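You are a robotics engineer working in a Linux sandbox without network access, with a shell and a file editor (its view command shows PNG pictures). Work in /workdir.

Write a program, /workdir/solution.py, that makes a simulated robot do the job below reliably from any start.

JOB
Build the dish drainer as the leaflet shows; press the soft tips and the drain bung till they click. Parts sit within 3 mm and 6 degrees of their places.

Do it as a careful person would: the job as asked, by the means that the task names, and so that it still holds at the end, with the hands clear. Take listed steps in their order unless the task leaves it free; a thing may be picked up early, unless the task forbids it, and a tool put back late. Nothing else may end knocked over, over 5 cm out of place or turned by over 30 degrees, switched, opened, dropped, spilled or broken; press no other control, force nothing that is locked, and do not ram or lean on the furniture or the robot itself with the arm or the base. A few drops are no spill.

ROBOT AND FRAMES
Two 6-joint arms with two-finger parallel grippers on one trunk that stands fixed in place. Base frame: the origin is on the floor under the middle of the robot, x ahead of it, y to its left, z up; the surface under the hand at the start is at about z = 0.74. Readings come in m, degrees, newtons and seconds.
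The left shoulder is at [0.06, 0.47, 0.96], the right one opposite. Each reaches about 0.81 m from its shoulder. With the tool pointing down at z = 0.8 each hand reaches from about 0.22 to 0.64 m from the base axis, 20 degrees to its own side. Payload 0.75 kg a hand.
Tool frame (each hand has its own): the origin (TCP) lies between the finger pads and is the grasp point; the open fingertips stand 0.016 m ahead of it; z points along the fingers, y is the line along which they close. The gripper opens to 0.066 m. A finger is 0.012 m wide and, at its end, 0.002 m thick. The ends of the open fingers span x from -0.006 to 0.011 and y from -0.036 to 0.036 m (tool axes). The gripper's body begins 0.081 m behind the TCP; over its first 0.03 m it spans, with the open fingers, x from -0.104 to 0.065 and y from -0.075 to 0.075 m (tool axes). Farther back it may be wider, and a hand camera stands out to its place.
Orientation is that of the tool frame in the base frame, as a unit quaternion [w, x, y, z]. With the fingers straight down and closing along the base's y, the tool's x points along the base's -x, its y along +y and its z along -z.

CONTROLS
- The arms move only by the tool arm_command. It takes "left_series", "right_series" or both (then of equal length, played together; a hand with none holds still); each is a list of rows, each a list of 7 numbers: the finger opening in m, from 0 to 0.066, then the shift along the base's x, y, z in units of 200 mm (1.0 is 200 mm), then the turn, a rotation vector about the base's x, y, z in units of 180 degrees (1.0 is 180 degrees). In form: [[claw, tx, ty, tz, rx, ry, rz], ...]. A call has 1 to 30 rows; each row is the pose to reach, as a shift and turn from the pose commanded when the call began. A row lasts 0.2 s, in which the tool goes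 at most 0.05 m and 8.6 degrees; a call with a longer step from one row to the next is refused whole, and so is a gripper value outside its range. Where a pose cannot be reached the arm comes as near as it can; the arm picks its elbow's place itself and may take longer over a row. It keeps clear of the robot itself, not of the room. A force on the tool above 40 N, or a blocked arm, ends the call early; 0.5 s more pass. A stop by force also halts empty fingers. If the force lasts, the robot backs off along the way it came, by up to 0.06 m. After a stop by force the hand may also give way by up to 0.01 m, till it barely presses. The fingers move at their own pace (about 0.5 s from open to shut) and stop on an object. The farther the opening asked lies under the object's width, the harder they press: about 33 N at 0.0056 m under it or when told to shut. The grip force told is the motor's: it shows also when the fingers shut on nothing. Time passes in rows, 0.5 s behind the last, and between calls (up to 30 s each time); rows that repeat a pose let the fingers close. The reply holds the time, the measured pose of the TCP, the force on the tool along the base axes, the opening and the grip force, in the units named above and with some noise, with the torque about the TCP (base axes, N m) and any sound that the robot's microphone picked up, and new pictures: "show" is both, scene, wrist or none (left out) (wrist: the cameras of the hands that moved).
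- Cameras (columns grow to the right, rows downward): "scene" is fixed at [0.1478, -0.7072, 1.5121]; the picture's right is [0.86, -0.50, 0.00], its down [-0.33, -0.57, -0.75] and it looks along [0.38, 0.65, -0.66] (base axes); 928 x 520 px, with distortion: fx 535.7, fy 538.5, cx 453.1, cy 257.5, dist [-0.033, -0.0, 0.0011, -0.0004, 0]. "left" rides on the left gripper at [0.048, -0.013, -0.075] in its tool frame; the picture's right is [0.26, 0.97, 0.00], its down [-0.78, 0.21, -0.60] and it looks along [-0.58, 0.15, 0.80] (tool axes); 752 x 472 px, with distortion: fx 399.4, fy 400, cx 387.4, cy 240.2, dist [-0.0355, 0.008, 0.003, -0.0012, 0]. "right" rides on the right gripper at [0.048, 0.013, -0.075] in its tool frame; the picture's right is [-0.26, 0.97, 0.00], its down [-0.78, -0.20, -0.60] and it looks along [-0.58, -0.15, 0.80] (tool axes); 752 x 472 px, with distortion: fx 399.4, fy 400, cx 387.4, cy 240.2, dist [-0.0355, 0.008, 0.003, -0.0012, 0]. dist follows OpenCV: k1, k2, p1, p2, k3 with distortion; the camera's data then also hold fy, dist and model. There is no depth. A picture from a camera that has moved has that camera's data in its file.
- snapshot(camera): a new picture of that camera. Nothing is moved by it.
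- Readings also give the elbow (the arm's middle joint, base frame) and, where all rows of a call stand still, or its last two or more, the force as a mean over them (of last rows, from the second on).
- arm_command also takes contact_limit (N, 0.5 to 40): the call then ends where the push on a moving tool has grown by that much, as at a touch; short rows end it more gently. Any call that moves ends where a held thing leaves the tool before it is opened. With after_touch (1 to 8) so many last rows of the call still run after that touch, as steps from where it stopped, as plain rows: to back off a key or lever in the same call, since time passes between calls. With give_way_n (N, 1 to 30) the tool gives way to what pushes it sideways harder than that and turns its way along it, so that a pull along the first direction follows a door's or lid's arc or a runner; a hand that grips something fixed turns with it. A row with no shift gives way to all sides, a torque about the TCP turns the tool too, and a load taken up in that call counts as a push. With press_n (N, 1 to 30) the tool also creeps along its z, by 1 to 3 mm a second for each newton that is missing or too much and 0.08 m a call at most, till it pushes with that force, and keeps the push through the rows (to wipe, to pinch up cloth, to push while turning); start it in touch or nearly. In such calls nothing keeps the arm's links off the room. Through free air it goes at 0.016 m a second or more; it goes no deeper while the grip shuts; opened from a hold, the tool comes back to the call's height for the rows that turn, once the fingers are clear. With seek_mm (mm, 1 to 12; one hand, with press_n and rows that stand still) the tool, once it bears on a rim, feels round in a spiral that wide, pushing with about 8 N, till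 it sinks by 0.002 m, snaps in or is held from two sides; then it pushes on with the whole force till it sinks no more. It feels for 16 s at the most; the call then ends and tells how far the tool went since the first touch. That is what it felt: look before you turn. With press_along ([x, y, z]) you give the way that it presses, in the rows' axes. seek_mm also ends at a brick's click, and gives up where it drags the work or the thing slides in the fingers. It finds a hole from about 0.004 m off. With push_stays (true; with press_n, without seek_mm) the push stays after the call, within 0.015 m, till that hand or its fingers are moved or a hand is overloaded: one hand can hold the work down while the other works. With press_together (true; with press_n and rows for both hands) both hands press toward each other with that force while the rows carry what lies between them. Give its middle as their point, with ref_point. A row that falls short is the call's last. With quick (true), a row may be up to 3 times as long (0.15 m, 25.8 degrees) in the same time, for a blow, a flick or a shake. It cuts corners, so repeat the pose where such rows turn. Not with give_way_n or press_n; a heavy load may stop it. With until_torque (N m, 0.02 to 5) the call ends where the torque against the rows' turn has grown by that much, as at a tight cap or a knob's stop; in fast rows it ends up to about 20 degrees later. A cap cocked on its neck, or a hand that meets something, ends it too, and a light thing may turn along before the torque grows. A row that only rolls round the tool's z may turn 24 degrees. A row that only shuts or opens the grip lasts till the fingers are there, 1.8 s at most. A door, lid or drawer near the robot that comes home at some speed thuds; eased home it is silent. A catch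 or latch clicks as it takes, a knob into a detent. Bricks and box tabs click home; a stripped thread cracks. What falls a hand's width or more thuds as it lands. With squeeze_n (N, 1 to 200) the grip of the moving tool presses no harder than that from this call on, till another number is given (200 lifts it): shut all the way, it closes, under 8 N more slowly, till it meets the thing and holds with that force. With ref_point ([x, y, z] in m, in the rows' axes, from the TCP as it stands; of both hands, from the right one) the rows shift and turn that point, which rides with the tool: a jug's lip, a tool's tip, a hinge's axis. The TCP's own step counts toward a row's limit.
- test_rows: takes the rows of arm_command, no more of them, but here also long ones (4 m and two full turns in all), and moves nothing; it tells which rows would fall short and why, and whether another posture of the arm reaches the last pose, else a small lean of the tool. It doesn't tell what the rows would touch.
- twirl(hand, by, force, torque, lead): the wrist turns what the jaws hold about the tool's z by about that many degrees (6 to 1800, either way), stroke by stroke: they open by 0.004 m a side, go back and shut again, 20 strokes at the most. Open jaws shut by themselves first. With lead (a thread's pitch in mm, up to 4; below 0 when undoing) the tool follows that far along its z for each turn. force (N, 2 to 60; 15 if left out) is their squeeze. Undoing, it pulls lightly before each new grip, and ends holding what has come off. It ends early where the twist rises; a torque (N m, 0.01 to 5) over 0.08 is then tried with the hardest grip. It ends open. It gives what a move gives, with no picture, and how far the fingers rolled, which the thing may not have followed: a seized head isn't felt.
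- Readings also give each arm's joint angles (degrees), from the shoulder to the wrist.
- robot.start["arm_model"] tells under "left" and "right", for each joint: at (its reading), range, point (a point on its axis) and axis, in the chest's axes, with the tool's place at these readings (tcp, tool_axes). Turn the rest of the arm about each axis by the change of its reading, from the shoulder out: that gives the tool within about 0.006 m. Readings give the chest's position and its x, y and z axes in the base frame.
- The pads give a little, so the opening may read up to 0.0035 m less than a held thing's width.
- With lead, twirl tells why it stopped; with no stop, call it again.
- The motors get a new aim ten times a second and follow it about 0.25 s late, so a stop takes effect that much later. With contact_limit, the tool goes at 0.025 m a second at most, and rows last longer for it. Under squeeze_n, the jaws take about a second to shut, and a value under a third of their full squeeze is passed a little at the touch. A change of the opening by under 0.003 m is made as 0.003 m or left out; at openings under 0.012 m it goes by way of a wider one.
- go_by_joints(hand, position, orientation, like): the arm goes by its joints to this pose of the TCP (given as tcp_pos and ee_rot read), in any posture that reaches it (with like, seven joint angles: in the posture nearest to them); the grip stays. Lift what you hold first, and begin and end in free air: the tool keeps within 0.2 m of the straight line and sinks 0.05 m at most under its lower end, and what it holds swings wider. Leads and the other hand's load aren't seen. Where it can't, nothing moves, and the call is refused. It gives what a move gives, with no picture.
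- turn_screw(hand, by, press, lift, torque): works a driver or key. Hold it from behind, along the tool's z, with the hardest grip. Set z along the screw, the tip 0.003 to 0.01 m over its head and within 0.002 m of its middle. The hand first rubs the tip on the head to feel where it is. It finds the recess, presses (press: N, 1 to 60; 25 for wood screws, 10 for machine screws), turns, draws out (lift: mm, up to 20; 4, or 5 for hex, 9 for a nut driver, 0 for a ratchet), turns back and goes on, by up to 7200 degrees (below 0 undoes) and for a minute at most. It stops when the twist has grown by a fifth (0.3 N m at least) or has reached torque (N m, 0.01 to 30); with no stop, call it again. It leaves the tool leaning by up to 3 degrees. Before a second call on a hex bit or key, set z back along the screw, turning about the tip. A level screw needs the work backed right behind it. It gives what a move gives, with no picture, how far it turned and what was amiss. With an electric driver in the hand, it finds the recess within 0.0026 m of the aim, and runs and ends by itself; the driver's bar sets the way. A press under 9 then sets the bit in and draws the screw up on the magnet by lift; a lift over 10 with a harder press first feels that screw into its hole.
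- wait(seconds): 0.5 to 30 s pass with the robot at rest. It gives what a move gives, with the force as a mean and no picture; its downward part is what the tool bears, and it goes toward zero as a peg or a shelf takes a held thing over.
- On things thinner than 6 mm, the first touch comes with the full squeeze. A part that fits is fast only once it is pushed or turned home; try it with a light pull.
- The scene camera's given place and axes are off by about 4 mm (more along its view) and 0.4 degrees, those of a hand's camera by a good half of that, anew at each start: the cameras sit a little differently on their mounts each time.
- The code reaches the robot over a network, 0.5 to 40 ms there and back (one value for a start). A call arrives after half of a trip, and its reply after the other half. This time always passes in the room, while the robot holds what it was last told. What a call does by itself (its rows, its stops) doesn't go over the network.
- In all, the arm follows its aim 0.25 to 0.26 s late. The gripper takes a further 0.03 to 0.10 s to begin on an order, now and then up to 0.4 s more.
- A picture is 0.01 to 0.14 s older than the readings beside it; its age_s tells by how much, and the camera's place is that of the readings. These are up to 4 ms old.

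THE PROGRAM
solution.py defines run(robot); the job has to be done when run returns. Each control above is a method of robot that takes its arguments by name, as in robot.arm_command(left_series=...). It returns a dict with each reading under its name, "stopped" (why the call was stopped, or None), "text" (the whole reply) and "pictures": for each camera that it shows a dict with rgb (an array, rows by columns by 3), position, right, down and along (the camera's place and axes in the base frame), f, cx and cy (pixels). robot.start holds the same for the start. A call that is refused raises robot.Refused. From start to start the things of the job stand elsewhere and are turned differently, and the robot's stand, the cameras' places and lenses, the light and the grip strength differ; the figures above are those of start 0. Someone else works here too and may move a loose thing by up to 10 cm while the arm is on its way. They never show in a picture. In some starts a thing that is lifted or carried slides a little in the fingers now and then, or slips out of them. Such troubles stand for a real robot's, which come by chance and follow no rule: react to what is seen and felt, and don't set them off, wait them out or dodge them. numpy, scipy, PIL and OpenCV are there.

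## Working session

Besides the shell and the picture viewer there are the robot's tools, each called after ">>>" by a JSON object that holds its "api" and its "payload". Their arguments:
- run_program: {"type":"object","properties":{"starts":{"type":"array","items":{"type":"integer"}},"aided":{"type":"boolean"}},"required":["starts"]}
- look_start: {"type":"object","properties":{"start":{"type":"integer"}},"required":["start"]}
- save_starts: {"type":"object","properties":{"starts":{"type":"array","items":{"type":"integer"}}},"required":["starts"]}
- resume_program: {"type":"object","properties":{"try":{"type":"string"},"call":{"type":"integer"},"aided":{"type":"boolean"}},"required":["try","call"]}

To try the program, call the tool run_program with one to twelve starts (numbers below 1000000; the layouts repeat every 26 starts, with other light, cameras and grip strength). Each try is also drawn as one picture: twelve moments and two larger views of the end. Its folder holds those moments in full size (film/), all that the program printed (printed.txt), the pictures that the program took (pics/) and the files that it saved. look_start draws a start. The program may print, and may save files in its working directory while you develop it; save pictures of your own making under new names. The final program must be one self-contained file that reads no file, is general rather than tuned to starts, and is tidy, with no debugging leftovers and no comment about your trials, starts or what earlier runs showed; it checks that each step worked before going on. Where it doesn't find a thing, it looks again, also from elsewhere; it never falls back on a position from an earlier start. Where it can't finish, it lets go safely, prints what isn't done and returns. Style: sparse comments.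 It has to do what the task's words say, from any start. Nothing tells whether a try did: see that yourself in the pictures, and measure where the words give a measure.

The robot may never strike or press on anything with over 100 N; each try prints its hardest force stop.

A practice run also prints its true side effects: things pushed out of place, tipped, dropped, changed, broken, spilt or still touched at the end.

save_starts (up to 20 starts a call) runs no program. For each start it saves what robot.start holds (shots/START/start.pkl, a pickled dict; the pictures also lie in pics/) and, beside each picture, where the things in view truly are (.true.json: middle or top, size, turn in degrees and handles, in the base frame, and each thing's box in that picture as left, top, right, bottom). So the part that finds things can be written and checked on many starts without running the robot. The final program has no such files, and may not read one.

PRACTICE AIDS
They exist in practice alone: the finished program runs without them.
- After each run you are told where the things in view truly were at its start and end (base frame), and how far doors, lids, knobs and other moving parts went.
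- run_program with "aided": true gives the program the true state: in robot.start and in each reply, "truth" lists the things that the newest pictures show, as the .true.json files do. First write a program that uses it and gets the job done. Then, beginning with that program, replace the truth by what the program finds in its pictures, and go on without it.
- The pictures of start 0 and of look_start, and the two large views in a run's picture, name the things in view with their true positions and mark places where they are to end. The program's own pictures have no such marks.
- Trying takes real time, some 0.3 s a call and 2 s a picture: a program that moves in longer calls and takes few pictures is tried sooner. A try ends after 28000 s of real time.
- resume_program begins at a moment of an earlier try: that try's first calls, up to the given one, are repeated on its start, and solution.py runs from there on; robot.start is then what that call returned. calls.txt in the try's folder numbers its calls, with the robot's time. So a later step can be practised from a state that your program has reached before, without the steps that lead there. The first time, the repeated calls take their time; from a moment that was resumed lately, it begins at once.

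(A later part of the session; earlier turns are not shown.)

```bash
cd /workdir; cat src/a_base.py src/b_cam.py src/c_kit.py
```

```text
"""Builds the dish drainer. Places are in the kit's frame: the origin lies on the table under the tray's middle."""
import copy
import functools
import re

import cv2
import numpy as np
from numpy.linalg import norm
from scipy.sparse.csgraph import dijkstra
from scipy.spatial import cKDTree
from scipy.spatial.transform import Rotation

MM, DEG = 1e-3, np.pi / 180
EX, EY, EZ = np.eye(3)


def note(*words): pass  #D
def record(*things): pass  #D
def trace(*things): pass  #D
UNITS = np.repeat([1e3, 1 / DEG], 3)  #D
class Trouble(Exception):
    """A step did not work out."""


# ---------------------------------------------------------------- geometry (poses are 4 x 4 matrices)

def unit(v):
    v = np.asarray(v, float)
    return v / (norm(v, axis=-1, keepdims=True) + 1e-12)


def angle(a, b):
    return np.arccos(np.clip((unit(a) * unit(b)).sum(-1), -1, 1))


def about(axis, a):
    a = np.asarray(a, float)
    i, j = (axis + 1) % 3, (axis + 2) % 3
    R = np.zeros(a.shape + (3, 3))
    R[..., axis, axis] = 1
    R[..., i, i] = R[..., j, j] = np.cos(a)
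    R[..., j, i] = np.sin(a)
    R[..., i, j] = -R[..., j, i]
    return R


def rot_x(a):
    return about(0, a)


def rot_y(a):
    return about(1, a)


def rot_z(a):
    return about(2, a)


def turn(v):
    return cv2.Rodrigues(np.asarray(v, float))[0]


def turn_of(R):
    return Rotation.from_matrix(R).as_rotvec()


def nearest_rotation(M):
    U, _, V = np.linalg.svd(M)
    return U @ V


def axes(z, y):
    """Rotation with this z axis and a y axis as near as can be to the given one."""
    z = unit(z)
    x = unit(np.cross(y, z))
    return np.stack(np.broadcast_arrays(x, np.cross(z, x), z), -1)


def pose(p=(0, 0, 0), R=np.eye(3)):
    p = np.asarray(p, float)
    T = np.zeros(np.broadcast_shapes(p.shape[:-1], R.shape[:-2]) + (4, 4))
    T[..., :3, :3], T[..., :3, 3], T[..., 3, 3] = R, p, 1
    return T


def inverse(T):
    R = np.swapaxes(T[..., :3, :3], -1, -2)
    return pose(-(R @ T[..., :3, 3:])[..., 0], R)


def moved(T, P):
    """The points P carried by the pose or poses T."""
    P = np.asarray(P, float)
    if P.ndim == 1:
        return T[..., :3, :3] @ P + T[..., :3, 3]
    return P @ np.swapaxes(T[..., :3, :3], -1, -2) + T[..., None, :3, 3]


def offset(A, B):
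    """Shift and turn that take pose B to pose A."""
    return np.r_[A[:3, 3] - B[:3, 3], turn_of(A[:3, :3] @ B[:3, :3].T)]


def nudged(T, x):
    return pose(T[:3, 3] + x[:3], turn(x[3:]) @ T[:3, :3])


def raised(T, height):
    return pose(np.multiply.outer(height, EZ)) @ T


def backed(T, way):
    return T @ pose(np.multiply.outer(way, -EZ))


def spread(shift, turning):
    """Information matrix of a pose that is known to so many metres and radians."""
    return np.diag(1 / np.r_[np.broadcast_to(shift, 3), np.broadcast_to(turning, 3)] ** 2.)


def softened(info, doubt):
    """The information that is left when a pose has this further doubt, itself given as information."""
    return np.linalg.inv(np.linalg.inv(info + np.eye(6)) + np.linalg.inv(doubt))


def taken_at(info, point):
    """Information that holds for a turn about this point, for a turn about the origin instead."""
    A = np.eye(6)
    A[:3, 3:] = np.cross(np.eye(3), point).T
    return A.T @ info @ A


def grid(*values):
    return [a.ravel() for a in np.meshgrid(*values, indexing='ij')]


def disc(radius, step):
    x, y = grid(*[np.arange(-int(radius / step), int(radius / step) + 1) * step] * 2)
    return np.c_[x, y, 0 * x][np.hypot(x, y) <= radius]


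# Things take up room as balls (x, y, z, radius) or as convex solids with eight corners.

def balls(P, r):
    P = np.reshape(P, (-1, 3))
    return np.c_[P, np.full(len(P), r)]


def chain(P, r, step):
    """Balls along a line through the points P."""
    P = np.asarray(P, float)
    along = np.r_[0, np.cumsum(norm(np.diff(P, axis=0), axis=1))]
    at = np.linspace(0, along[-1], int(along[-1] / step) + 2)
    return balls(np.array([np.interp(at, along, c) for c in P.T]).T, r)


def carried(T, B):
    return np.c_[moved(T, B[:, :3]), B[:, 3]]


def corners(low, high):
    return np.array([[x, y, z] for x in (low[0], high[0]) for y in (low[1], high[1]) for z in (low[2], high[2])], float)


def wedge(a, b):
    """The solid between two rectangles, each given as x from, x to, y from, y to and z in mm."""
    return np.array([(r[i], r[j], r[4]) for i in (0, 1) for j in (2, 3) for r in (a, b)]) * MM


def faces(solids):
    """Outward normals and offsets of the solids' faces."""
    a, b, c = (solids[:, list(k)] for k in ((0, 4, 0, 2, 0, 1), (1, 5, 1, 3, 2, 3), (2, 6, 4, 6, 4, 5)))
    n = unit(np.cross(b - a, c - a))
    n *= np.sign((n * (a - solids.mean(1, keepdims=True))).sum(2, keepdims=True))
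    return n.astype(np.float32), -(n * a).sum(2, keepdims=True).astype(np.float32)


def skin(solids, step):
    """Points along the solids' edges."""
    first, second = np.array([(i, i + bit) for bit in (1, 2, 4) for i in range(8) if not i & bit]).T
    a, way = solids[:, first].reshape(-1, 3), (solids[:, second] - solids[:, first]).reshape(-1, 3)
    count = (norm(way, axis=1) / step).astype(int)
    edge, k = np.nonzero(np.arange(count.max(initial=0)) < count[:, None])
    return np.vstack([solids.reshape(-1, 3), a[edge] + way[edge] * ((k + 1) / (count[edge] + 1))[:, None]])


def gap(solids, P):
    """How far each point is at least from all the solids."""
    flat = np.ascontiguousarray(P.reshape(-1, 3).T, np.float32)
    least = np.full(flat.shape[1], 9, np.float32)
    for n, d in zip(*faces(solids)):
        least = np.minimum(least, (n @ flat + d).max(0))
    return least.reshape(P.shape[:-1])


def struck(solids, eye, rays, grow=0.):
    """For each ray, at how many times its length it first meets a solid; 9 if it meets none."""
    first = np.full(len(rays), 9, np.float32)
    rays = np.ascontiguousarray(rays.T, np.float32)
    for n, d in zip(*faces(solids)):
        slope = n @ rays + 1e-9
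        t = (grow - n @ eye.astype(np.float32)[:, None] - d) / slope
        enter, leave = np.where(slope < 0, t, -9).max(0), np.where(slope < 0, 9, t).min(0)
        first = np.where((enter < leave) & (enter > 0), np.minimum(first, enter), first)
    return first


# ---------------------------------------------------------------- pictures and edge fitting

GREY, WHITE, YELLOW, TEAL, ORANGE, LIT, ANY, BUSY = range(8)
MIXES = [(.34, .4, .26), (0, .2, .8), (.8, .5, -1.3), (-1, .6, .4), (1, -.8, -.2)]
BLEED = np.array([0, 0, 0, .5, .3, 0, 0])  # pixels by which a pale ground eats into a strong colour


class Picture:
    """A picture with its lens, its camera's pose T (right, down, along) and the depth of what hides the view."""

    def __init__(self, data):
        self.rgb = np.asarray(data['rgb'])
        self.h, self.w = self.rgb.shape[:2]
        self.f = np.array([data['f'], data.get('fy', data['f'])], float)
        self.c = np.array([data['cx'], data['cy']], float)
        self.dist = np.array(data.get('dist', np.zeros(5)), float)
        self.T = pose(data['position'], nearest_rotation(np.array([data['right'], data['down'], data['along']], float).T))
        self.front = self.covered = np.full((self.h // 2 + 1, self.w // 2 + 1), 9, np.float32)
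        self.layers = {}

    @property
    def eye(self):
        return self.T[:3, 3]

    def layer(self, kind):
        """Log brightness or a log colour ratio, so that contrast does not depend on the light."""
        if not self.layers:
            self.layers['log'] = np.log(cv2.GaussianBlur(self.rgb.astype(np.float32), (0, 0), .7) + 10)
        if kind == LIT and kind not in self.layers:
            grey = np.exp(self.layer(GREY))
            self.layers[kind] = np.clip(grey / np.percentile(grey[::4, ::4], 80), .4, .75).astype(np.float32) * 2
        if kind == BUSY and kind not in self.layers:
            self.layers[kind] = cv2.blur((slopes(self, GREY, 1.) ** 2).sum(2), (11, 11))
        if kind == ANY and kind not in self.layers:
            self.layers[kind] = np.dstack([self.layer(GREY), self.layer(YELLOW)])
        if kind not in self.layers:
            self.layers[kind] = cv2.transform(self.layers['log'], np.array([MIXES[kind]], np.float32))
        return self.layers[kind]

    def lens(self, X):
        z = np.maximum(X[..., 2], 1e-3)
        x, y = X[..., 0] / z, X[..., 1] / z
        k1, k2, p1, p2, k3 = self.dist
        r2 = np.minimum(x * x + y * y, 2.5)
        g = 1 + r2 * (k1 + r2 * (k2 + r2 * k3))
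        xc, yc = np.clip(x, -1.6, 1.6), np.clip(y, -1.6, 1.6)
        u = x * g + 2 * p1 * xc * yc + p2 * (r2 + 2 * xc * xc)
        v = y * g + 2 * p2 * xc * yc + p1 * (r2 + 2 * yc * yc)
        return np.stack([u, v], -1) * self.f + self.c

    def local(self, P):
        return (np.asarray(P) - self.eye) @ self.T[:3, :3]

    def project(self, P):
        return self.lens(self.local(P))

    def ray(self, uv):
        uv = np.asarray(uv, float)
        n = cv2.undistortPoints(((uv - self.c) / self.f).reshape(-1, 1, 2), np.eye(3), self.dist).reshape(uv.shape)
        return unit(np.concatenate([n, np.ones(uv.shape[:-1] + (1,))], -1) @ self.T[:3, :3].T)

    def open_at(self, uv, depth, border=3):
        ok = (depth > .015) & (uv >= border).all(-1) & (uv < np.array([self.w, self.h]) - 1 - border).all(-1)
        ij = np.where(ok[..., None], uv / 2 + .5, 0).astype(int)
        return ok & (self.front[ij[..., 1], ij[..., 0]] > depth)

    def shows(self, P, border=3):
        X = self.local(P)
        return self.open_at(self.lens(X), X[..., 2], border)

    def sample(self, image, uv):
        flat = uv.astype(np.float32).reshape(-1, uv.shape[-2], 2)
        out = [cv2.remap(image, b, None, cv2.INTER_LINEAR, borderMode=cv2.BORDER_REPLICATE)
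               for b in np.array_split(flat, len(flat) // 30000 + 1)]
        return np.concatenate(out).reshape(uv.shape[:-1] + image.shape[2:])

    def cover(self, solids):
        """These solids hide what lies behind them for good."""
        rays = self.ray(np.stack(np.meshgrid(np.arange(0, self.w + 4, 4), np.arange(0, self.h + 4, 4)), -1) + 1.)
        seen = [C for C in solids if (self.local(C)[:, 2] > .02).any()]
        depth = struck(np.array(seen), self.eye, (rays / (rays @ self.T[:3, 2:3])).reshape(-1, 3), .0012).reshape(rays.shape[:2])
        self.front = self.covered = depth.repeat(2, 0).repeat(2, 1)[:self.h // 2 + 1, :self.w // 2 + 1]

    def hide(self, B):
        """These balls hide what lies behind them until the next call."""
        X = self.local(B[:, :3])
        uv = self.lens(X)
        size = B[:, 3] * self.f[0] * norm(X, axis=1) / np.maximum(X[:, 2], .02) ** 2 + 1.5
        near = (X[:, 2] > .02) & (np.abs(uv - self.c) < self.c + 30 + size[:, None]).all(1)
        front = np.full_like(self.covered, 9)
        for (u, v), r, depth in sorted(zip(uv[near].tolist(), size[near].tolist(), X[near, 2].tolist()), key=lambda b: -b[2]):
            cv2.circle(front, (round(u * 4), round(v * 4)), round(r * 4), depth + .002, -1, shift=3)
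        self.front = np.minimum(front, self.covered)

    def seen_from(self, T):
        """The same picture, placed in the frame T."""
        twin = copy.copy(self)
        twin.T = inverse(T) @ self.T
        return twin


# An edge set has one row for each point: place (3), tangent (3), outward (3), layer, sign, weight, length.
# The sign is +1 where the layer grows outward, -1 where it falls and 0 where it may do either.

def edges(P, T, O, kind, sign, weight, length):
    P = np.atleast_2d(P)
    E = np.empty((len(P), 13))
    E[:, :3], E[:, 3:6], E[:, 6:9] = P, T, O
    E[:, 9], E[:, 10], E[:, 11], E[:, 12] = kind, sign, weight, length
    return E


def line(a, b, outward, kind, sign, weight=1., step=.004):
    a, b = np.asarray(a, float), np.asarray(b, float)
    n = max(2, int(norm(b - a) / step))
    return edges(a + (b - a) * ((np.arange(n) + .5) / n)[:, None], unit(b - a), outward, kind, sign, weight, norm(b - a) / n)


def rings(C, r, kind, sign, weight=1., n=16):
    """Level circles about one or more middles."""
    a = np.tile((np.arange(n) + .5) * 2 * np.pi / n, len(np.atleast_2d(C)))
    O = np.c_[np.cos(a), np.sin(a), 0 * a]
    return edges(np.repeat(np.atleast_2d(C), n, 0) + O * r, np.c_[-O[:, 1], O[:, 0], 0 * a], O, kind, sign, weight, 2 * np.pi * r / n)


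def rod(P, T, r, eye, kind, sign, weight, length):
    """Both outlines of a round rod that runs through the points P along T."""
    D = eye - P
    D = D - T * (D * T).sum(-1, keepdims=True)
    s = np.minimum(r / norm(D, axis=1), .9)[:, None]
    D = unit(D)
    side = np.cross(T, D) * np.sqrt(1 - s * s)
    return np.vstack([edges(P + o * r, T, o, kind, sign, weight, length) for o in (D * s + side, D * s - side)])


def facing(E, eye):
    """How squarely the outward side of each edge point faces the eye."""
    return (E[:, 6:9] * unit(eye - E[:, :3])).sum(1)


def placed(E, T):
    E = E.copy()
    E[:, :9] = (E[:, :9].reshape(-1, 3) @ T[:3, :3].T).reshape(-1, 9)
    E[:, :3] += T[:3, 3]
    return E


def in_picture(pic, E):
    """Pixel, outward normal and weight of each edge point."""
    uv, along, out = pic.project(np.stack([E[:, :3], E[:, :3] + E[:, 3:6] * 1e-4, E[:, :3] + E[:, 6:9] * 1e-4]))
    t = (along - uv) * 1e4
    size = norm(t, axis=1) + 1e-9
    n = np.c_[t[:, 1], -t[:, 0]] / size[:, None]
    n *= np.where((n * (out - uv)).sum(1) < 0, -1, 1)[:, None]
    return uv, n, E[:, 11] * np.minimum(1, size * E[:, 12] / 5)


def match(pic, E, reach, floor=.012):
    """For each edge point the nearest strong edge of its sign: pixel, normal, weight (0 if none), full weight."""
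    uv, n, w = in_picture(pic, E)
    steps = np.arange(-reach - 1, reach + 1.01, .5)
    t = np.c_[-n[:, 1], n[:, 0]]
    at = uv[:, None, None] + n[:, None, None] * steps[:, None] + t[:, None, None] * np.array([-1., 0, 1])[:, None, None]
    g = np.zeros((len(E), len(steps) - 2))
    for kind in np.unique(E[:, 9]):
        own = E[:, 9] == kind
        profile = pic.sample(pic.layer(int(kind)), at[own]).mean(1)
        rise = profile[:, 2:] - profile[:, :-2]
        g[own] = norm(rise, axis=2) if kind == ANY else rise
    g = np.where(E[:, 10:11] == 0, np.abs(g), g * E[:, 10:11])
    mid, s = g[:, 1:-1], steps[2:-2]
    peak = (mid >= g[:, :-2]) & (mid > g[:, 2:]) & (mid > floor)
    score = np.where(peak, np.sqrt(np.abs(mid)) * np.exp(-.5 * (s / (.6 * reach)) ** 2), 0)
    rows, k = np.arange(len(E)), score.argmax(1)
    a, b, c = g[rows, k], g[rows, k + 1], g[rows, k + 2]
    d = s[k] + .25 * (a - c) / np.minimum(a - 2 * b + c, -1e-9) * peak[rows, k]
    found = uv + n * (d - E[:, 10] * BLEED[E[:, 9].astype(int)])[:, None]
    good = peak[rows, k] * pic.open_at(found, pic.local(E[:, :3])[:, 2], 1) * np.clip(b / (4 * floor), 0, 1)
    return found, n, w * good, w


def seen_edges(pic, shape, T):
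    E = placed(shape(moved(inverse(T), pic.eye)), T)
    return E[pic.shows(E[:, :3])]


class Fit:
    """Pose T of a shape, fitted to the edges in some pictures. The guess counts with the information prior."""

    def __init__(self, pics, shape, guess, prior, reaches=(8, 5, 3, 2), start=None, floor=.012):
        T = guess if start is None else start
        self.info, self.share, self.support, self.missed = np.zeros((6, 6)), 0., 0., 0.
        for reach in reaches:
            sets = [(pic, seen_edges(pic, shape, T)) for pic in pics]
            found = [(pic, moved(inverse(T), E[:, :3])) + match(pic, E, reach, floor) for pic, E in sets if len(E)]
            if not found:
                break
            for _ in range(3):
                H, g, hit, total = np.zeros((6, 6)), np.zeros(6), 0., 1e-9
                for pic, local, uv, n, w, full in found:
                    P = moved(T, local)
                    at = pic.project(P + np.eye(4, 3, -1)[:, None] * 1e-5)
                    r = ((uv - at[0]) * n).sum(1)
                    S = ((at[1:] - at[0]) * n).sum(2).T * 1e5
                    J = np.c_[S, np.cross(P - T[:3, 3], S)]
                    k = w / (1 + (r / (.25 * reach)) ** 2)
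                    H += J.T @ (J * k[:, None])
                    g += J.T @ (k * r)
                    hit += (w * (np.abs(r) < 1.2)).sum()
                    total += full.sum()
                T = nudged(T, np.linalg.solve(H + prior, g - prior @ offset(T, guess)))
            self.info, self.support, self.share, self.missed = H, hit, hit / total, total - hit
        self.T, self.cov = T, np.linalg.inv(self.info + prior)


def fit_camera(pic, E, prior, reaches, start=None, floor=.012):
    """Fits the camera's pose to edges whose places are known; the picture is left as it was."""
    T = pic.T
    own = placed(E, inverse(T))
    fit = Fit([pic], lambda eye: own, T, prior, reaches, None if start is None else T @ inverse(start) @ T, floor)
    fit.T = T @ inverse(fit.T) @ T
    return fit


def slopes(pic, kind, blur=1.6):
    """Gradient of a layer, with strong and weak edges made much alike."""
    if ('slope', kind, blur) not in pic.layers:
        soft = cv2.GaussianBlur(pic.layer(kind), (0, 0), blur)
        gx, gy = cv2.Sobel(soft, -1, 1, 0, scale=1 / 8), cv2.Sobel(soft, -1, 0, 1, scale=1 / 8)
        if kind == ANY:
            second = np.less(*np.dsplit(gx * gx + gy * gy, 2))[..., 0]
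            gx, gy = np.where(second, gx[..., 1], gx[..., 0]), np.where(second, gy[..., 1], gy[..., 0])
        size = np.sqrt((.032 / blur) ** 2 + gx * gx + gy * gy)
        pic.layers['slope', kind, blur] = np.dstack([gx / size, gy / size])
    return pic.layers['slope', kind, blur]


def thinned(w, count):
    """About so many indices, drawn evenly by the weights w."""
    return np.nonzero(np.diff(np.floor(np.cumsum(np.r_[0, w]) * min(1., count / (w.sum() + 1e-9)))))[0]


def search_picture(pic, E, span, rolls=(0.,), keep=1, step=3):
    """Best shifts (pixels) and rolls about the picture's middle for laying the edge set on the picture."""
    uv, n, w = in_picture(pic, E)
    pick = thinned(w, 350)
    if len(pick) < 8:
        return []
    uv, n, E = uv[pick], n[pick], E[pick]
    du, dv = grid(*[np.arange(-span, span + 1, step)] * 2)
    pad, free = span + 60, cv2.resize(cv2.erode(pic.front, None), (pic.w, pic.h))[..., None] > .2
    scores = np.zeros((len(rolls), len(du)))
    for kind in np.unique(E[:, 9]):
        G = np.pad(slopes(pic, int(kind)) * free, ((pad, pad), (pad, pad), (0, 0)))
        own = E[:, 9] == kind
        for i, roll in enumerate(rolls):
            M = rot_z(roll)[:2, :2]
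            at = np.round((uv[own] - pic.c) @ M.T + pic.c).astype(int) + pad
            dot = (G[at[:, 1:] + dv, at[:, :1] + du] * (n[own] @ M.T)[:, None]).sum(2)
            dot = np.maximum(np.where(E[own, 10:11] == 0, np.abs(dot), dot * E[own, 10:11]), 0)
            scores[i] += (dot * dot * dot).sum(0)
    out = []
    for _ in range(keep):
        i, k = np.unravel_index(scores.argmax(), scores.shape)
        out.append((np.array([du[k], dv[k]], float), rolls[i]))
        scores[:, np.hypot(du - du[k], dv - dv[k]) < 3 * step] = 0
    return out


# ---------------------------------------------------------------- the tray and its board

TABLE = .74
BOARD, FLOOR, RIM = .012, .019, .0307
BOARD_LOW, BOARD_HIGH = np.array([-.1194, -.399]), np.array([.1995, .399])
TRAY_HALF = np.array([.0962, .1511])
PEG_SOCKETS = np.array([(68, 120 - 52 * k, 38.4) for k in range(4)]) * MM
HOOP_SOCKETS = np.array([(x, 125 - 32 * k, 34.4) for k in range(6) for x in (-67, 23)]) * MM
DRAIN = np.array([-77, -108, 24.9]) * MM
CUP_SEATS = {'teal': np.array([-.018, -.108, FLOOR]), 'white': np.array([.052, -.108, FLOOR])}
PEG_HOLDERS = np.array([(5, -205 - 50 * k, 28.2) for k in range(4)]) * MM
HOOP_HOLDERS = np.array([(x, 185 + 36 * k, 26.3) for k in range(6) for x in (-55, 35)]) * MM
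BUNG_HOLDER = np.array([125, 200, 19.1]) * MM
DIVIDER_HOLDER = np.array([130, 290, 35]) * MM
SIDES = np.array([EX, EY, -EX, -EY])


def rounded(half, r, z, step=.006):
    """Points and outward normals of a rectangle with round corners."""
    P, O = [], []
    for k, o in enumerate(SIDES):
        a = np.pi / 2 * (k + np.arange(.125, 1, .25))
        arc = np.c_[np.cos(a), np.sin(a), 0 * a]
        inner = np.r_[half - r, 0]
        t = SIDES[(k + 1) % 4]
        length = abs(t @ inner)
        straight = o * (abs(o @ inner) + r) + np.outer(np.linspace(-length, length, int(2 * length / step) + 2), t)
        P += [straight, (o + t) * inner + arc * r]
        O += [np.tile(o, (len(straight), 1)), arc]
    return np.vstack(P) + EZ * z, np.vstack(O)


def socket_edges(tops, r, eye, hole, chamfer):
    inside = rings(tops - EZ * chamfer, hole, GREY, 1, n=12)
    D = eye - inside[:, :3]
    at_top = inside[:, 6:9] * hole + D * chamfer / D[:, 2:]
    heights = np.outer(np.linspace(.15, .85, 4), EZ) * (FLOOR - tops[0, 2])
    wall = rod((tops[:, None] + heights).reshape(-1, 3), EZ, r, eye, GREY, 1, .6, .003)
    foot = rings(tops * [1, 1, 0] + EZ * FLOOR, r, GREY, 1, .4)
    return [rings(tops, r, GREY, -1), inside[norm(at_top, axis=1) <= hole + .8 * chamfer + 1e-6], wall, foot[facing(foot, eye) > .12]]


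def rail_edges(eye):
    out = []
    for seat in CUP_SEATS.values():
        for o in SIDES:
            t = np.cross(EZ, o)
            for d, face, top in ((.02665, -o, .0085), (.0305, o, .0111)):
                P = seat + o * d + np.outer(np.linspace(-.017, .017, 8), t)
                seen = (eye - P) @ face / (eye - P)[:, 2] > .2
                out.append(edges(P + EZ * top, t, EZ, GREY, 1, .7, .005)[seen])
                if not (abs(P[0, 0] - .017) < .006 and face @ o > 0):
                    out.append(edges(P, t, face, GREY, 1, .7, .005)[seen])
    return out


def kit_edges(eye):
    """Edges of all that is fixed on the board."""
    out = socket_edges(PEG_SOCKETS, .00894, eye, .00488, .0016) + socket_edges(HOOP_SOCKETS, .0069, eye, .0029, .0016)
    out += socket_edges(DRAIN[None], .0104, eye, .0059, 0) + rail_edges(eye)
    P, O = rounded(TRAY_HALF, .0128, RIM)
    rim = edges(P, np.cross(EZ, O), O, GREY, 1, 1, .005)
    P, O = rounded(TRAY_HALF + [.0025, 0], .0174, BOARD)
    foot = edges(P, np.cross(EZ, O), O, GREY, 1, .5, .005)
    out += [rim[facing(rim, eye) < .1], foot[facing(foot, eye) > .4]]
    C = corners(np.r_[BOARD_LOW, 0], np.r_[BOARD_HIGH, 0])[[4, 6, 2, 0, 4]]
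    for a, b, o in zip(C, C[1:], SIDES):
        out.append(line(a + (b - a) * .02, b - (b - a) * .02, o, YELLOW, -1, .5, .008))
        out[-1][:, 2] = 0 if (eye - a) @ o > 0 else BOARD
    for tops, r, limit in ((HOOP_HOLDERS, .00706, -.6), (PEG_HOLDERS, .00914, -.5), (BUNG_HOLDER, .01, -1)):
        E = rings(tops, r, WHITE, -1)
        out.append(E[facing(E, eye) > limit])
    return np.vstack(out + [rings(BUNG_HOLDER, .006, WHITE, 1)])


def ground(P):
    """Height of the table, board or tray floor under the points."""
    xy = P[..., :2]
    return np.where((np.abs(xy) < TRAY_HALF).all(-1), FLOOR, np.where(((xy > BOARD_LOW) & (xy < BOARD_HIGH)).all(-1), BOARD, 0.))


def fixtures():
    """Balls that fill the rim, sockets, rails and holders."""
    P, O = rounded(TRAY_HALF, .0128, RIM, .005)
    out = [balls(P - O * .002 - EZ * .002, .0028), balls((P - O * .002 - EZ * .011)[::2], .0055)]
    for tops, r in ((PEG_SOCKETS, .009), (HOOP_SOCKETS, .007), (DRAIN, .0104), (PEG_HOLDERS, .009), (HOOP_HOLDERS, .007), (BUNG_HOLDER, .01)):
        out += [balls(rings(tops - EZ * .002, r - .002, 0, 0, n=8)[:, :3], .0028), balls(tops - EZ * (r + .001), r)]
    for seat in CUP_SEATS.values():
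        out += [chain(seat + o * .0286 + np.outer([-.017, .017], np.cross(EZ, o)) + EZ * .009, .0028, .005) for o in SIDES]
    x, y, z = grid(np.linspace(-.023, .023, 9), (-.0045, .0045), (-.003, -.011, -.019))
    return np.vstack(out + [balls(DIVIDER_HOLDER + np.c_[x, y, z], .004)])


def find_kit(pic):
    """Pose of the kit in the robot's frame, from the dark tray on its pale board, or None."""
    cell = .004
    xs, ys = np.arange(.1, 1., cell), np.arange(-.75, .75, cell)
    P = np.stack(np.meshgrid(xs, ys, [TABLE + .018], indexing='ij'), -1)[:, :, 0]
    uv, seen = pic.project(P), pic.shows(P)
    grey, yellow = (pic.sample(pic.layer(kind), uv) for kind in (GREY, YELLOW))
    if seen.sum() < 1000:
        return None
    dark = np.clip((np.percentile(grey[seen], 80) - grey - .35) / .3, 0, 1) * seen
    wood = np.clip((yellow - np.percentile(yellow[seen], 30) - .1) / .15, 0, 1) * (1 - dark) * seen
    x, y = np.meshgrid(np.arange(-62, 63) * cell, np.arange(-115, 116) * cell, indexing='ij')
    found = []
    for yaw in np.arange(-24, 25, 3) * DEG:
        own = np.stack([x, y], -1) @ rot_z(yaw)[:2, :2]
        tray = (np.abs(own) < TRAY_HALF).all(-1)
        board = ((own > BOARD_LOW) & (own < BOARD_HIGH)).all(-1)
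        score = sum(cv2.filter2D(a.astype(np.float32), -1, b.astype(np.float32), borderType=cv2.BORDER_CONSTANT)
                    for a, b in ((dark, tray * 1. - .3 * (board & ~tray)), (wood, board * 1.5 - tray * 3. - .5)))
        i, j = np.unravel_index(score.argmax(), score.shape)
        found.append((score[i, j], pose([xs[i], ys[j], TABLE], rot_z(yaw))))
    found.sort(key=lambda f: -f[0])
    prior = spread([.02, .02, .004], np.array([.4, .4, 3]) * DEG)
    best = max((Fit([pic], kit_edges, T, prior, (12, 8, 5, 3, 2)) for _, T in found[:2]), key=lambda f: f.support)
    return best.T if best.share > .3 and best.support > 60 else None
```

```bash
cd /workdir; cat src/i_hands.py src/j_job.py
```

```text
# ---------------------------------------------------------------- taking and putting

class Builder(Scout):
    """Takes parts, passes them on and puts them into their seats."""

    def take(self, arm, part, grasp, width, lead=LEAD, approach=backed):
        """Takes a part from where it rests, or from the other hand."""
        giver = arm.partner if arm.partner.held is part else None
        opening = min(width + PLAY, WIDE)
        arm.opening = min(arm.opening, opening)
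        self.travel(arm, arm.solve(approach(part.T @ grasp, lead)), .002 if giver else .012)
        pic = self.look(arm, opening=opening)
        if giver:
            giver.hold(self.measure(giver, [pic]))
        else:
            self.watch(pic, part)
        H = part.T @ grasp
        self.close_in(arm, H, approach)
        part.sure = False
        for squeeze in (7, 40):
            arm.open(0, squeeze_n=squeeze)
        note(' grasp', part.shape.name, arm.name, 'width %.1f' % (arm.width * 1e3), offset(arm.hand(), H) * UNITS)  #D
        if not least_width(width) < arm.width < width + .006:
            self.withdraw(arm, opening)
            raise Trouble(f'the fingers missed the {part.shape.name}')
        seen, nominal = inverse(arm.hand()) @ part.T, inverse(grasp)
        pinch = pose(EZ * .008)
        slip = offset(seen @ inverse(nominal) @ pinch, pinch) * [1, 0, 1, 0, 1, 0]
        arm.held, arm.grip_width, arm.grip = part, width, nudged(pinch, slip) @ inverse(pinch) @ nominal
        arm.doubt_grip()
        if giver:
            giver.held = None
            self.withdraw(giver, giver.grip_width + PLAY)
        else:
            part.former, part.seat = [part.T], None
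            arm.slide(raised(arm.hand(), .006), .1, False)
            for height in LIFT + np.arange(3) * .03:
                arm.slide(raised(H, height), .25)
                if self.room.clearance(arm, arm.q[None], arm.width, other=NOBODY)[0] > -.002:
                    break
        self.check_grip(arm)

    def close_in(self, arm, H, approach=backed):
        arm.slide(approach(H, .018), .45)
        arm.settle(approach(H, .018), within=.0014, height=.4)
        arm.slide(H, .2)
        arm.settle(H, within=.0011, height=.8)

    def watch(self, pic, part):
        """Makes sure that the part to be taken and the loose things near it are still in their places."""
        if not self.confirm(part, [pic]):
            part.sure = False
            raise Trouble(f'the {part.shape.name} is not where it was')
        for other in self.room.parts:
            if other is not part and other.shape.lays and not other.seat and other.T is not None and self.absent(other, pic):
                other.lose()
                raise Trouble(f'the {other.shape.name} is not where it was')

    def check_grip(self, arm):
        if arm.width < least_width(arm.grip_width):
            raise Trouble(f'the {arm.held.shape.name} slipped out of the fingers')

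    def withdraw(self, arm, opening):
        arm.open(opening)
        arm.open(opening)
        way = next((way for way in (LEAD, SHORT, .015) if leeway(arm.solve(backed(arm.hand(), way))) > -2 * DEG), 0)
        arm.slide(backed(arm.hand(), way), .35, False)

    def let_go(self, arm):
        part = arm.held
        arm.ease()
        arm.held, part.info, part.sure = None, spread(.0015, 3 * DEG), False
        self.withdraw(arm, arm.grip_width + PLAY)

    def observe(self, arm, unlike):
        """A picture of the part in this hand, taken from the side with the other hand's camera."""
        part, watcher, H = arm.held, arm.partner, arm.hand()
        low = part.shape.solid[np.argsort(part.shape.solid[:, 2])[:len(part.shape.solid) * 2 // 3 + 1], :3]
        P = moved(part.T, np.vstack([low[::len(low) // 5 + 1], part.shape.hull[np.argsort(part.shape.hull[:, 2])[:8:3]]]))
        moving = np.concatenate([arm.solids(q) for q in (arm.solve(raised(H, -.03)), arm.q) if leeway(q) > -9 * DEG])
        q = self.viewpoint(watcher, P, .125 + .9 * part.shape.size, 27, [np.cross(EZ, H[:3, 1])] + unlike, [part], moving)
        return [] if q is None else [self.look(watcher, q)]

    def gauge(self, arm, within, unlike=()):
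        """Pictures of the part in this hand from both cameras, till it is known so well where its lower end is."""
        self.check_grip(arm)
        part, pics = arm.held, [self.look(arm)]
        for _ in range(3):
            pics += self.observe(arm, list(unlike) + [pic.eye - part.middle for pic in pics[1:]])
            fit = self.measure(arm, pics)
            level = arm.hand()[:2, :3]
            if fit.share > .55 and np.linalg.eigvalsh(level @ fit.cov[:3, :3] @ level.T).max() < within ** 2:
                break
        if not arm.hold(fit):
            raise Trouble(f'the {part.shape.name} is not to be made out in the fingers')
        return pics

    def lay(self, arm, T, blind=False):
        """Sets the part down in order to take it in another way."""
        part = arm.held
        self.travel(arm, arm.solve(raised(T @ inverse(arm.grip), LIFT)))
        self.check_grip(arm)
        if not blind:
            arm.hold(self.measure(arm, [self.look(arm)]))
            if not self.still_good(arm, T, .01, -.003):
                return
        H = T @ inverse(arm.grip)
        arm.slide(raised(H, .008), .35)
        arm.settle(raised(H, .006), within=.002, height=.5)
        for level in (-.001, -.003, -.006):
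            arm.slide(raised(H, level), .08, False)
            if arm.hand()[2, 3] < H[2, 3] + .001:
                break
        note(' lay', part.shape.name, arm.name, offset(arm.hand(), H) * UNITS)  #D
        self.let_go(arm)
        part.T, part.info = part.shape.set_down(pose(part.T[:3, 3], T[:3, :3])), spread([.002, .002, .0005], np.array([2, 2, 5]) * DEG)
        part.former, part.sure = [part.T], not blind and part.shape.core < .01

    def still_good(self, arm, T, lift, spare=-.0015):
        """Whether the hand, gripping as it does, can take its part to the pose T from so far above."""
        Q = arm.solve(raised(T @ inverse(arm.grip), np.array([0, lift])))
        return (leeway(Q) > -2 * DEG).all() and np.abs(Q - arm.q).max() < .8 and \
            self.room.clearance(arm, Q[:1], min(arm.grip_width + PLAY, WIDE), loaded=False, other=NOBODY)[0] > spare

    def height(self, arm, seat):
        return (inverse(seat.T) @ arm.hand() @ arm.grip)[2, 3]

    def insert(self, arm, seat, T):
        """Puts the part into its seat, turned as in T. False if it sits in the fingers otherwise than was planned for."""
        part, spin, views, aside = arm.held, inverse(seat.T) @ T, [], np.zeros(3)

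        def hand_at(height):
            return seat.T @ pose(aside + EZ * height) @ spin @ inverse(arm.grip)

        self.travel(arm, arm.solve(hand_at(seat.depth + .02)))
        for attempt in range(6):
            for _ in range(3):
                before = part.T
                pics = self.gauge(arm, .00035, views[-1:])
                if seat.base and not self.confirm(seat.base.part, pics) and not self.is_home(seat.base.part, seat.base):
                    seat.base.part.sure, seat.base.part.seat = False, None
                    raise Trouble(f'{seat.base.name} is not in its place any more')
                if not self.still_good(arm, seat.T @ spin, seat.depth + .015):
                    return False
                if norm(moved(part.T, part.shape.hull) - moved(before, part.shape.hull), axis=1).max() < .005:
                    break
                self.travel(arm, arm.solve(hand_at(seat.depth + .015)), .006)
            views.append(pics[-1].eye - part.middle)
            aside = rot_z(2.4 * attempt) @ EX * .0012 * (attempt > 1)
            arm.slide(hand_at(seat.depth + .006))
            arm.settle(hand_at(seat.depth + .004), arm.grip[:3, 3], .0007, .15)
            arm.clicked = False
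            if self.sink(arm, seat, hand_at) and (seat.clicks or self.bottomed(arm, seat) or self.sink(arm, seat, hand_at) and self.bottomed(arm, seat)):
                self.let_go(arm)
                return True
            arm.ease()
            arm.slide(raised(arm.hand(), max(seat.depth + .012 - self.height(arm, seat), .005)), .15, False)
            arm.doubt_grip()
        raise Trouble(f'the {part.shape.name} does not go in')

    def sink(self, arm, seat, hand_at):
        """Lowers the part into its seat and leans on it as far as it resists. False if it stays on the rim or sticks."""
        height, lead = self.height(arm, seat), 0
        for _ in range(30):
            force = 5.5 if height > seat.depth - .002 else 23 if seat.clicks else 11 if height > .003 else 3
            step = .003 + .3 * max(min(seat.depth - height, height), 0)
            most = max(force * arm.softness() - .003, 0)
            lead = min(lead, most)
            reply = arm.lean(hand_at(height - step - min(lead, .002)), max(lead - .002, 0) / arm.softness())
            before, height = height, self.height(arm, seat)
            note(' sink', 'step %.1f force %.1f height %.1f' % (step * 1e3, (lead + .003) / arm.softness(), height * 1e3), (inverse(seat.T) @ arm.hand() @ arm.grip)[:2, 3] * 1e3, arm.width)  #D
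            self.check_grip(arm)
            if arm.clicked or reply['stopped'] or height < (-.005 if seat.clicks else .001) or lead == most and height > before - .0008:
                break
            lead = 1.3 * max(lead + step + height - before, 0)
        return arm.clicked if seat.clicks else height < seat.depth / 3

    def bottomed(self, arm, seat):
        """Whether the part, which may have slid in the fingers, is seen to be down in its seat."""
        arm.ease()
        arm.doubt_grip()
        seen = arm.hold(self.measure(arm, [self.look(arm.partner), self.look(arm)]))
        off = moved(inverse(seat.T) @ arm.held.T, EZ * seat.depth) - EZ * seat.depth
        note(' bottomed', seen, off * 1e3)  #D
        return not seen or off[2] < seat.depth / 3 and norm(off[:2]) < .0055

    def straighten(self, arm, hoop, opening=.028):
        """A hoop that leans in its sockets is brought upright by nearly shutting the fingers round it."""
        shape, seat = hoop.shape, hoop.seat
        poses = seat.T @ (shape.spins[:, None] @ shape.grasps[shape.costs < 1]).reshape(-1, 4, 4)
        cost = Plan(self.room, hoop).rate(arm, poses, opening - PLAY, LIFT) + norm(poses - arm.hand(), axis=(1, 2))
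        for _ in range(3):
            if angle(hoop.T[:3, 2], EZ) < 1.5 * DEG or cost.min() == np.inf:
                return
            note('STRAIGHTEN', angle(hoop.T[:3, 2], EZ) / DEG)  #D
            H, arm.opening = poses[cost.argmin()], opening
            self.travel(arm, arm.solve(backed(H, LEAD)))
            self.close_in(arm, H)
            arm.open(2 * shape.WIRE + .002)
            arm.open(2 * shape.WIRE + .002)
            self.withdraw(arm, opening)
            self.is_home(hoop, seat, [self.look(arm.partner), self.look(arm)])

    def check(self, part, seat, pics):
        """Measures a part at its seat; False if the pictures show that it is not home."""
        home, prior = seat.home(part), spread([.0015, .0015, .004], 2.5 * DEG)
        heights, tilts = np.arange(0, min(seat.depth, .03) + .003, .0015), np.vstack([np.zeros(3), SIDES * 3 * DEG])
        fit = refit(self.screen(pics, part), part.shape, home, prior, np.outer(heights, EZ), tilts, home[:3, 3])
        off = offset(fit.T, home) * [1, 1, 1, 1, 1, len(part.shape.spins) < 24]
        note(' check', seat.name, 'share %.2f support %.0f' % (fit.share, fit.support), off * UNITS, np.sqrt(np.diag(fit.cov))[:3] * 1e3)  #D
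        if fit.share < .45:
            return fit.missed < 6
        part.T, part.info = fit.T, softened(fit.info + prior, spread(.0004, .4 * DEG))
        off = np.maximum(np.where(np.arange(6) == 2, off, np.abs(off)) - np.sqrt(np.diag(fit.cov)), 0) / (1 + seat.clicks)
        if off[2] > .0025 or norm(off[:2]) > .0025 or norm(off[3:]) > 5.5 * DEG:
            return False
        seat.steady(part)
        return True

    def is_home(self, part, seat, pics=None):
        """Checks a part in these pictures and, if they leave a doubt, in close views from two sides."""
        if pics and self.check(part, seat, pics):
            return True
        arm, pics = self.watcher(part.middle), []
        for _ in range(2):
            P = moved(seat.T, part.shape.solid[::len(part.shape.solid) // 6 + 1, :3])
            q = self.viewpoint(arm, P, .14 + 1.3 * part.shape.size, 35, [pic.eye - P.mean(0) for pic in pics], [part],
                               None if arm.partner.held else NOBODY)
            pics += [] if q is None else [self.look(arm, q)]
        return self.check(part, seat, pics)


# ---------------------------------------------------------------- the job

def under(P, height):
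    return np.reshape(P, (-1, 3)).mean(0) * [1, 1, 0] + EZ * height


class Job(Builder):
    def __init__(self, robot):
        super().__init__(robot)
        peg, hoop, tip = Peg(), Hoop(), Tip()
        bung, teal, white, tips = Part(Bung()), Part(Cup(True)), Part(Cup(False)), [Part(tip) for _ in range(4)]
        pegs = [Part(peg, pose(under(holder, BOARD))) for holder in PEG_HOLDERS]
        hoops = [Part(hoop, pose(under(pair, BOARD))) for pair in HOOP_HOLDERS.reshape(-1, 2, 3)[::-1]]
        self.divider = Part(Divider(), pose(under(DIVIDER_HOLDER, BOARD)))
        self.holder = Seat("the divider's holder", [self.divider], under(DIVIDER_HOLDER, BOARD), DIVIDER_HOLDER[2] - BOARD, 2)
        self.loose = [teal] + tips + [bung, white]
        self.room.parts = pegs + hoops + [self.divider] + self.loose
        for part in pegs + hoops + [self.divider]:
            part.info, part.sure = spread([.0007, .0007, .0003], 1 * DEG), True
        posts = [Seat(f'peg {k + 1}', pegs, under(PEG_SOCKETS[k], FLOOR), .0194, 1.5) for k in (1, 2, 0, 3)]
        cups = [Seat(f'the {name} cup', [cup], CUP_SEATS[name], .011, .2) for name, cup in (('white', white), ('teal', teal))]
        self.seats = [Seat('the drain bung', [bung], under(DRAIN, FLOOR + .0005), .0055, .5, True), *posts,
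                      *(Seat(f'the tip on {post.name}', tips, EZ * .087, .013, 1, True, post) for post in posts),
                      *(Seat(f'hoop {k + 1}', hoops, under(HOOP_SOCKETS[2 * k:2 * k + 2], FLOOR - .0005), .016, 3) for k in range(5, -1, -1)),
                      *cups, Seat('the divider', [self.divider], EZ * .0035, .0815, 1, base=cups[1])]

    def survey(self):
        room = self.room
        scene = self.overview()
        card = find_leaflet([scene])
        if card.share > .4:
            room.leaflet = moved(card.T, Leaflet().solid)
        scene.cover(np.concatenate([arm.solids() for arm in self.arms] + [[room.leaflet]]))
        pics = [scene]
        for arm in self.arms:
            self.calibrate(arm)
            pics += self.sweep(arm, np.array([(-.16, .12), (.1, .16), (.1, .4), (-.14, .4)]) * [1, arm.side])
            self.travel(arm, arm.park)
        for part in self.loose:
            self.spot(part, pics)
        room.wary = False
        for part in self.loose:
            if part.T is None:
                self.find(part, 2)

    def locate(self, part):
        for _ in range(3):
            if part.T is None and not self.find(part):
                break
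            if part.sure or self.inspect(part):
                return
            part.lose()
        raise Trouble(f'the {part.shape.name} is not to be found')

    def make_way(self, part):
        """Fetches a part from behind the tray if what is built before its turn would make it hard to get at."""
        seat = next(seat for seat in self.seats if part in seat.parts and not seat.part)
        now, built = self.room.parts, [Part(s.parts[0].shape, s.T) for s in self.seats[:self.seats.index(seat)]]
        self.room.parts = built + self.loose + [self.divider]
        plan = Plan(self.room, part, seat)
        later = 0 if plan.pick() and plan.cost < 9 else plan.cost if plan.fetch() else np.inf
        self.room.parts = now
        plan.fetch()
        note('AHEAD', part.shape.name, later, plan.cost)  #D
        if later < 3.5:
            part.handy = part.T
        elif plan.cost <= later + .5:
            self.bring(part)

    def holding(self, part):
        return next((arm for arm in self.arms if arm.held is part), None)

    def bring(self, part, failures=0, clear=True):
        """Moves a part that is hard to get at to a free spot, or else first what is in the way to it."""
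        self.locate(part)
        plan = Plan(self.room, part)
        how, cost = plan.fetch(), plan.cost + 1.5 * failures
        others = [other for other in self.loose + [self.divider] if other is not part and other.T is not None and not other.seat
                  and norm(other.middle - part.middle) < .2]
        for other in sorted(others, key=lambda other: norm(other.middle - part.middle))[:3] if clear and cost > 7 else []:
            if plan.fetch([other]) and plan.cost + 3.5 < cost:
                note('CLEAR', other.shape.name, cost, plan.cost)  #D
                return self.lift_divider() if other is self.divider else self.bring(other, clear=False)
        if how is None:
            raise Trouble(f'the {part.shape.name} cannot be taken')
        arm, grasp, width, place = how
        note('FETCH', part.shape.name, arm.name, '%.1f' % cost, arm.solve(part.T @ grasp) / DEG, inverse(grasp)[:3, 2], grasp[:3, 3] * 1e3, width)  #D
        self.take(arm, part, grasp, width, SHORT, part.shape.approach)
        self.lay(arm, place, True)

    def lift_divider(self):
        """Gets the divider into the right hand, so that the left one can reach past its holder."""
        (left, right), part = self.arms, self.divider
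        for _ in range(5):
            if right.held:
                return self.travel(right, right.park)
            if not left.held:
                self.locate(part)
            plan = Plan(self.room, part, self.holder)
            how = plan.passing(left, left.grip, left.grip_width, part.shape.costs)[1] if left.held else plan.pick()
            if how and left.held:
                self.hand_over(left, *how[1])
            elif how:
                self.take(how[0], part, *how[1:])
        raise Trouble('the divider cannot be taken out of the way')

    def build(self, part, seat, failures=0):
        """Takes the part to the seat, with as many changes of grasp as that needs."""
        for _ in range(14):
            arm = self.holding(part)
            if not arm and self.holding(self.divider):
                if failures < 5 and norm((part.former[0] if part.T is None else part.T)[:3, 3] - DIVIDER_HOLDER) < .2:
                    self.lift_divider()
                    self.bring(part, clear=False)
                self.build(self.divider, self.holder)
                self.divider.seat = None
                continue
            if not arm:
                self.empty_hands()
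                self.locate(part)
                plan = Plan(self.room, part, seat)
                how = plan.pick()
                if how is None or plan.cost > 12 - failures and plan.fetch() and plan.cost < 4:
                    self.bring(part, failures)
                    continue
                note('PICK', part.shape.name, how[0].name, '%.1f' % plan.cost, how[0].solve(part.T @ how[1]) / DEG, inverse(how[1])[:3, 2], how[1][:3, 3] * 1e3)  #D
                self.take(how[0], part, *how[1:])
                continue
            plan, other = Plan(self.room, part, seat), arm.partner
            kind, how = plan.onward(arm) or ('', None)
            note('NEXT', kind, '%.1f' % plan.cost)  #D
            if kind == 'lay':
                self.lay(arm, how)
            elif kind == 'pass':
                self.hand_over(arm, *how)
            elif kind != 'seat':
                self.put_away(arm)
            elif self.insert(arm, seat, how):
                if not self.is_home(part, seat, [self.look(other), self.look(arm)]):
                    raise Trouble(f'the {part.shape.name} is not home')
                part.seat = seat
                if isinstance(part.shape, Hoop):
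                    self.straighten(arm, part)
                return
        raise Trouble(f'the {part.shape.name} does not get to its place')

    def hand_over(self, giver, q, grasp, width):
        """Passes the part on, unless it turns out to sit in the fingers otherwise than was planned for."""
        planned = giver.grip
        self.travel(giver, q)
        self.gauge(giver, .0008)
        if norm(offset(giver.grip, planned) / np.repeat([.005, 6 * DEG], 3)) < 1:
            self.take(giver.partner, giver.held, grasp, width)

    def put_away(self, arm):
        """Sets the held part down on a free spot, in one of its resting poses if the grip allows."""
        plan, shape = Plan(self.room, arm.held), arm.held.shape
        for rests in (np.concatenate([rest @ shape.spins for rest in shape.rests]), None):
            place = plan.place_for(arm, inverse(arm.grip), arm.grip_width, plan.free_spots(), rests)
            if place is not None:
                return self.lay(arm, place, True)
        raise Trouble(f'there is no place for the {shape.name}')

    def empty_hands(self):
        for arm in self.arms:
            if arm.held:
                self.put_away(arm)

    def recover(self):
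        """After a mishap: sees which hands still hold something and takes them clear of the work."""
        for arm in self.arms:
            arm.ease()
            if arm.held:
                arm.open(0)
                if arm.width < least_width(arm.grip_width):
                    arm.held.lose()
                    arm.held = None
                    arm.open(arm.grip_width + PLAY)
            ways = [raised(arm.hand(), np.linspace(0, .04, 5))] + [backed(arm.hand(), np.linspace(0, .04, 5))] * (not arm.held)
            ways = [Q for Q in map(arm.solve, ways) if (leeway(Q) > -3 * DEG).all()]
            room = [self.room.clearance(arm, Q, arm.width) for Q in ways]
            if ways and room[0][0] < .004:
                arm.slide(arm.hand(ways[np.argmax([r.sum() for r in room])][-1]), .2, False)

    def attempt(self, action, *things):
        """Whether the action went through; if not, the hands are made ready for the next."""
        try:
            action(*things)
            return True
        except (Trouble, self.robot.Refused) as trouble:
            print('Trouble:', trouble)
            note('TROUBLE', trouble); state(self)  #D
        if action != self.recover:
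            self.attempt(self.recover)
        return False

    def fill(self, seat, failures):
        spare = [part for part in seat.parts if not part.seat]
        held = [arm.held for arm in self.arms if arm.held in spare]
        for part in [part for part in self.loose if part.T is None and part.former][:2 * (failures < 4)]:
            self.attempt(self.locate, part)
        if held and failures % 4 == 3 and held[0].shape.lays:
            self.empty_hands()
        for part in self.loose if seat is not self.seats[0] and not failures else []:
            behind = part.T is not None and part.middle[0] > TRAY_HALF[0] and abs(part.middle[1]) < .3
            if behind and not part.seat and part not in spare and part.handy is not part.T and not any(arm.held for arm in self.arms):
                self.attempt(self.make_way, part)
        self.build((held or spare[failures // 4 % len(spare):])[0], seat, failures)

    def review(self):
        """Looks the built parts over from all round; one that is not home counts as not built."""
        pics = []
        for arm in self.arms:
            for y in (.08, -.08):
                place = np.array([[0, y, .06]])
                q = self.viewpoint(arm, place, .26, 45, [pic.eye - place[0] for pic in pics[-1:]], other=NOBODY)
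                pics += [] if q is None else [self.look(arm, q)]
            self.travel(arm, arm.park)
        for seat in self.seats:
            part = seat.part
            if part and not self.is_home(part, seat, pics):
                part.seat, part.sure = None, False

    def work(self):
        """Fills the seats in the leaflet's order; one that fails time and again is left for the next round."""
        self.survey()
        for tries in (7, 4, 2):
            failures = dict.fromkeys(self.seats, 0)
            while due := [seat for seat in self.seats if not seat.part and failures[seat] < tries and (not seat.base or seat.base.part)]:
                note('=====', due[0].name); state(self)  #D
                self.attempt(self.fill, due[0], failures[due[0]])
                failures[due[0]] += 1
            self.attempt(self.empty_hands)
            self.attempt(self.review)
            if all(seat.part for seat in self.seats):
                break

    def finish(self):
        self.attempt(self.empty_hands)
        for arm in self.arms:
            self.attempt(self.travel, arm, arm.park)


def run(robot):
    robot = Rec(robot)  #D
    try:
        job = Job(robot)
    except (Trouble, robot.Refused) as trouble:
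        print('Nothing is built:', trouble)
        return
    job.attempt(job.work)
    job.finish()
    undone = [seat.name for seat in job.seats if not seat.part]
    print('Not done: ' + ', '.join(undone) if undone else 'The dish drainer is built.')
    note('END', undone, 'cpu', time.process_time())  #D
```

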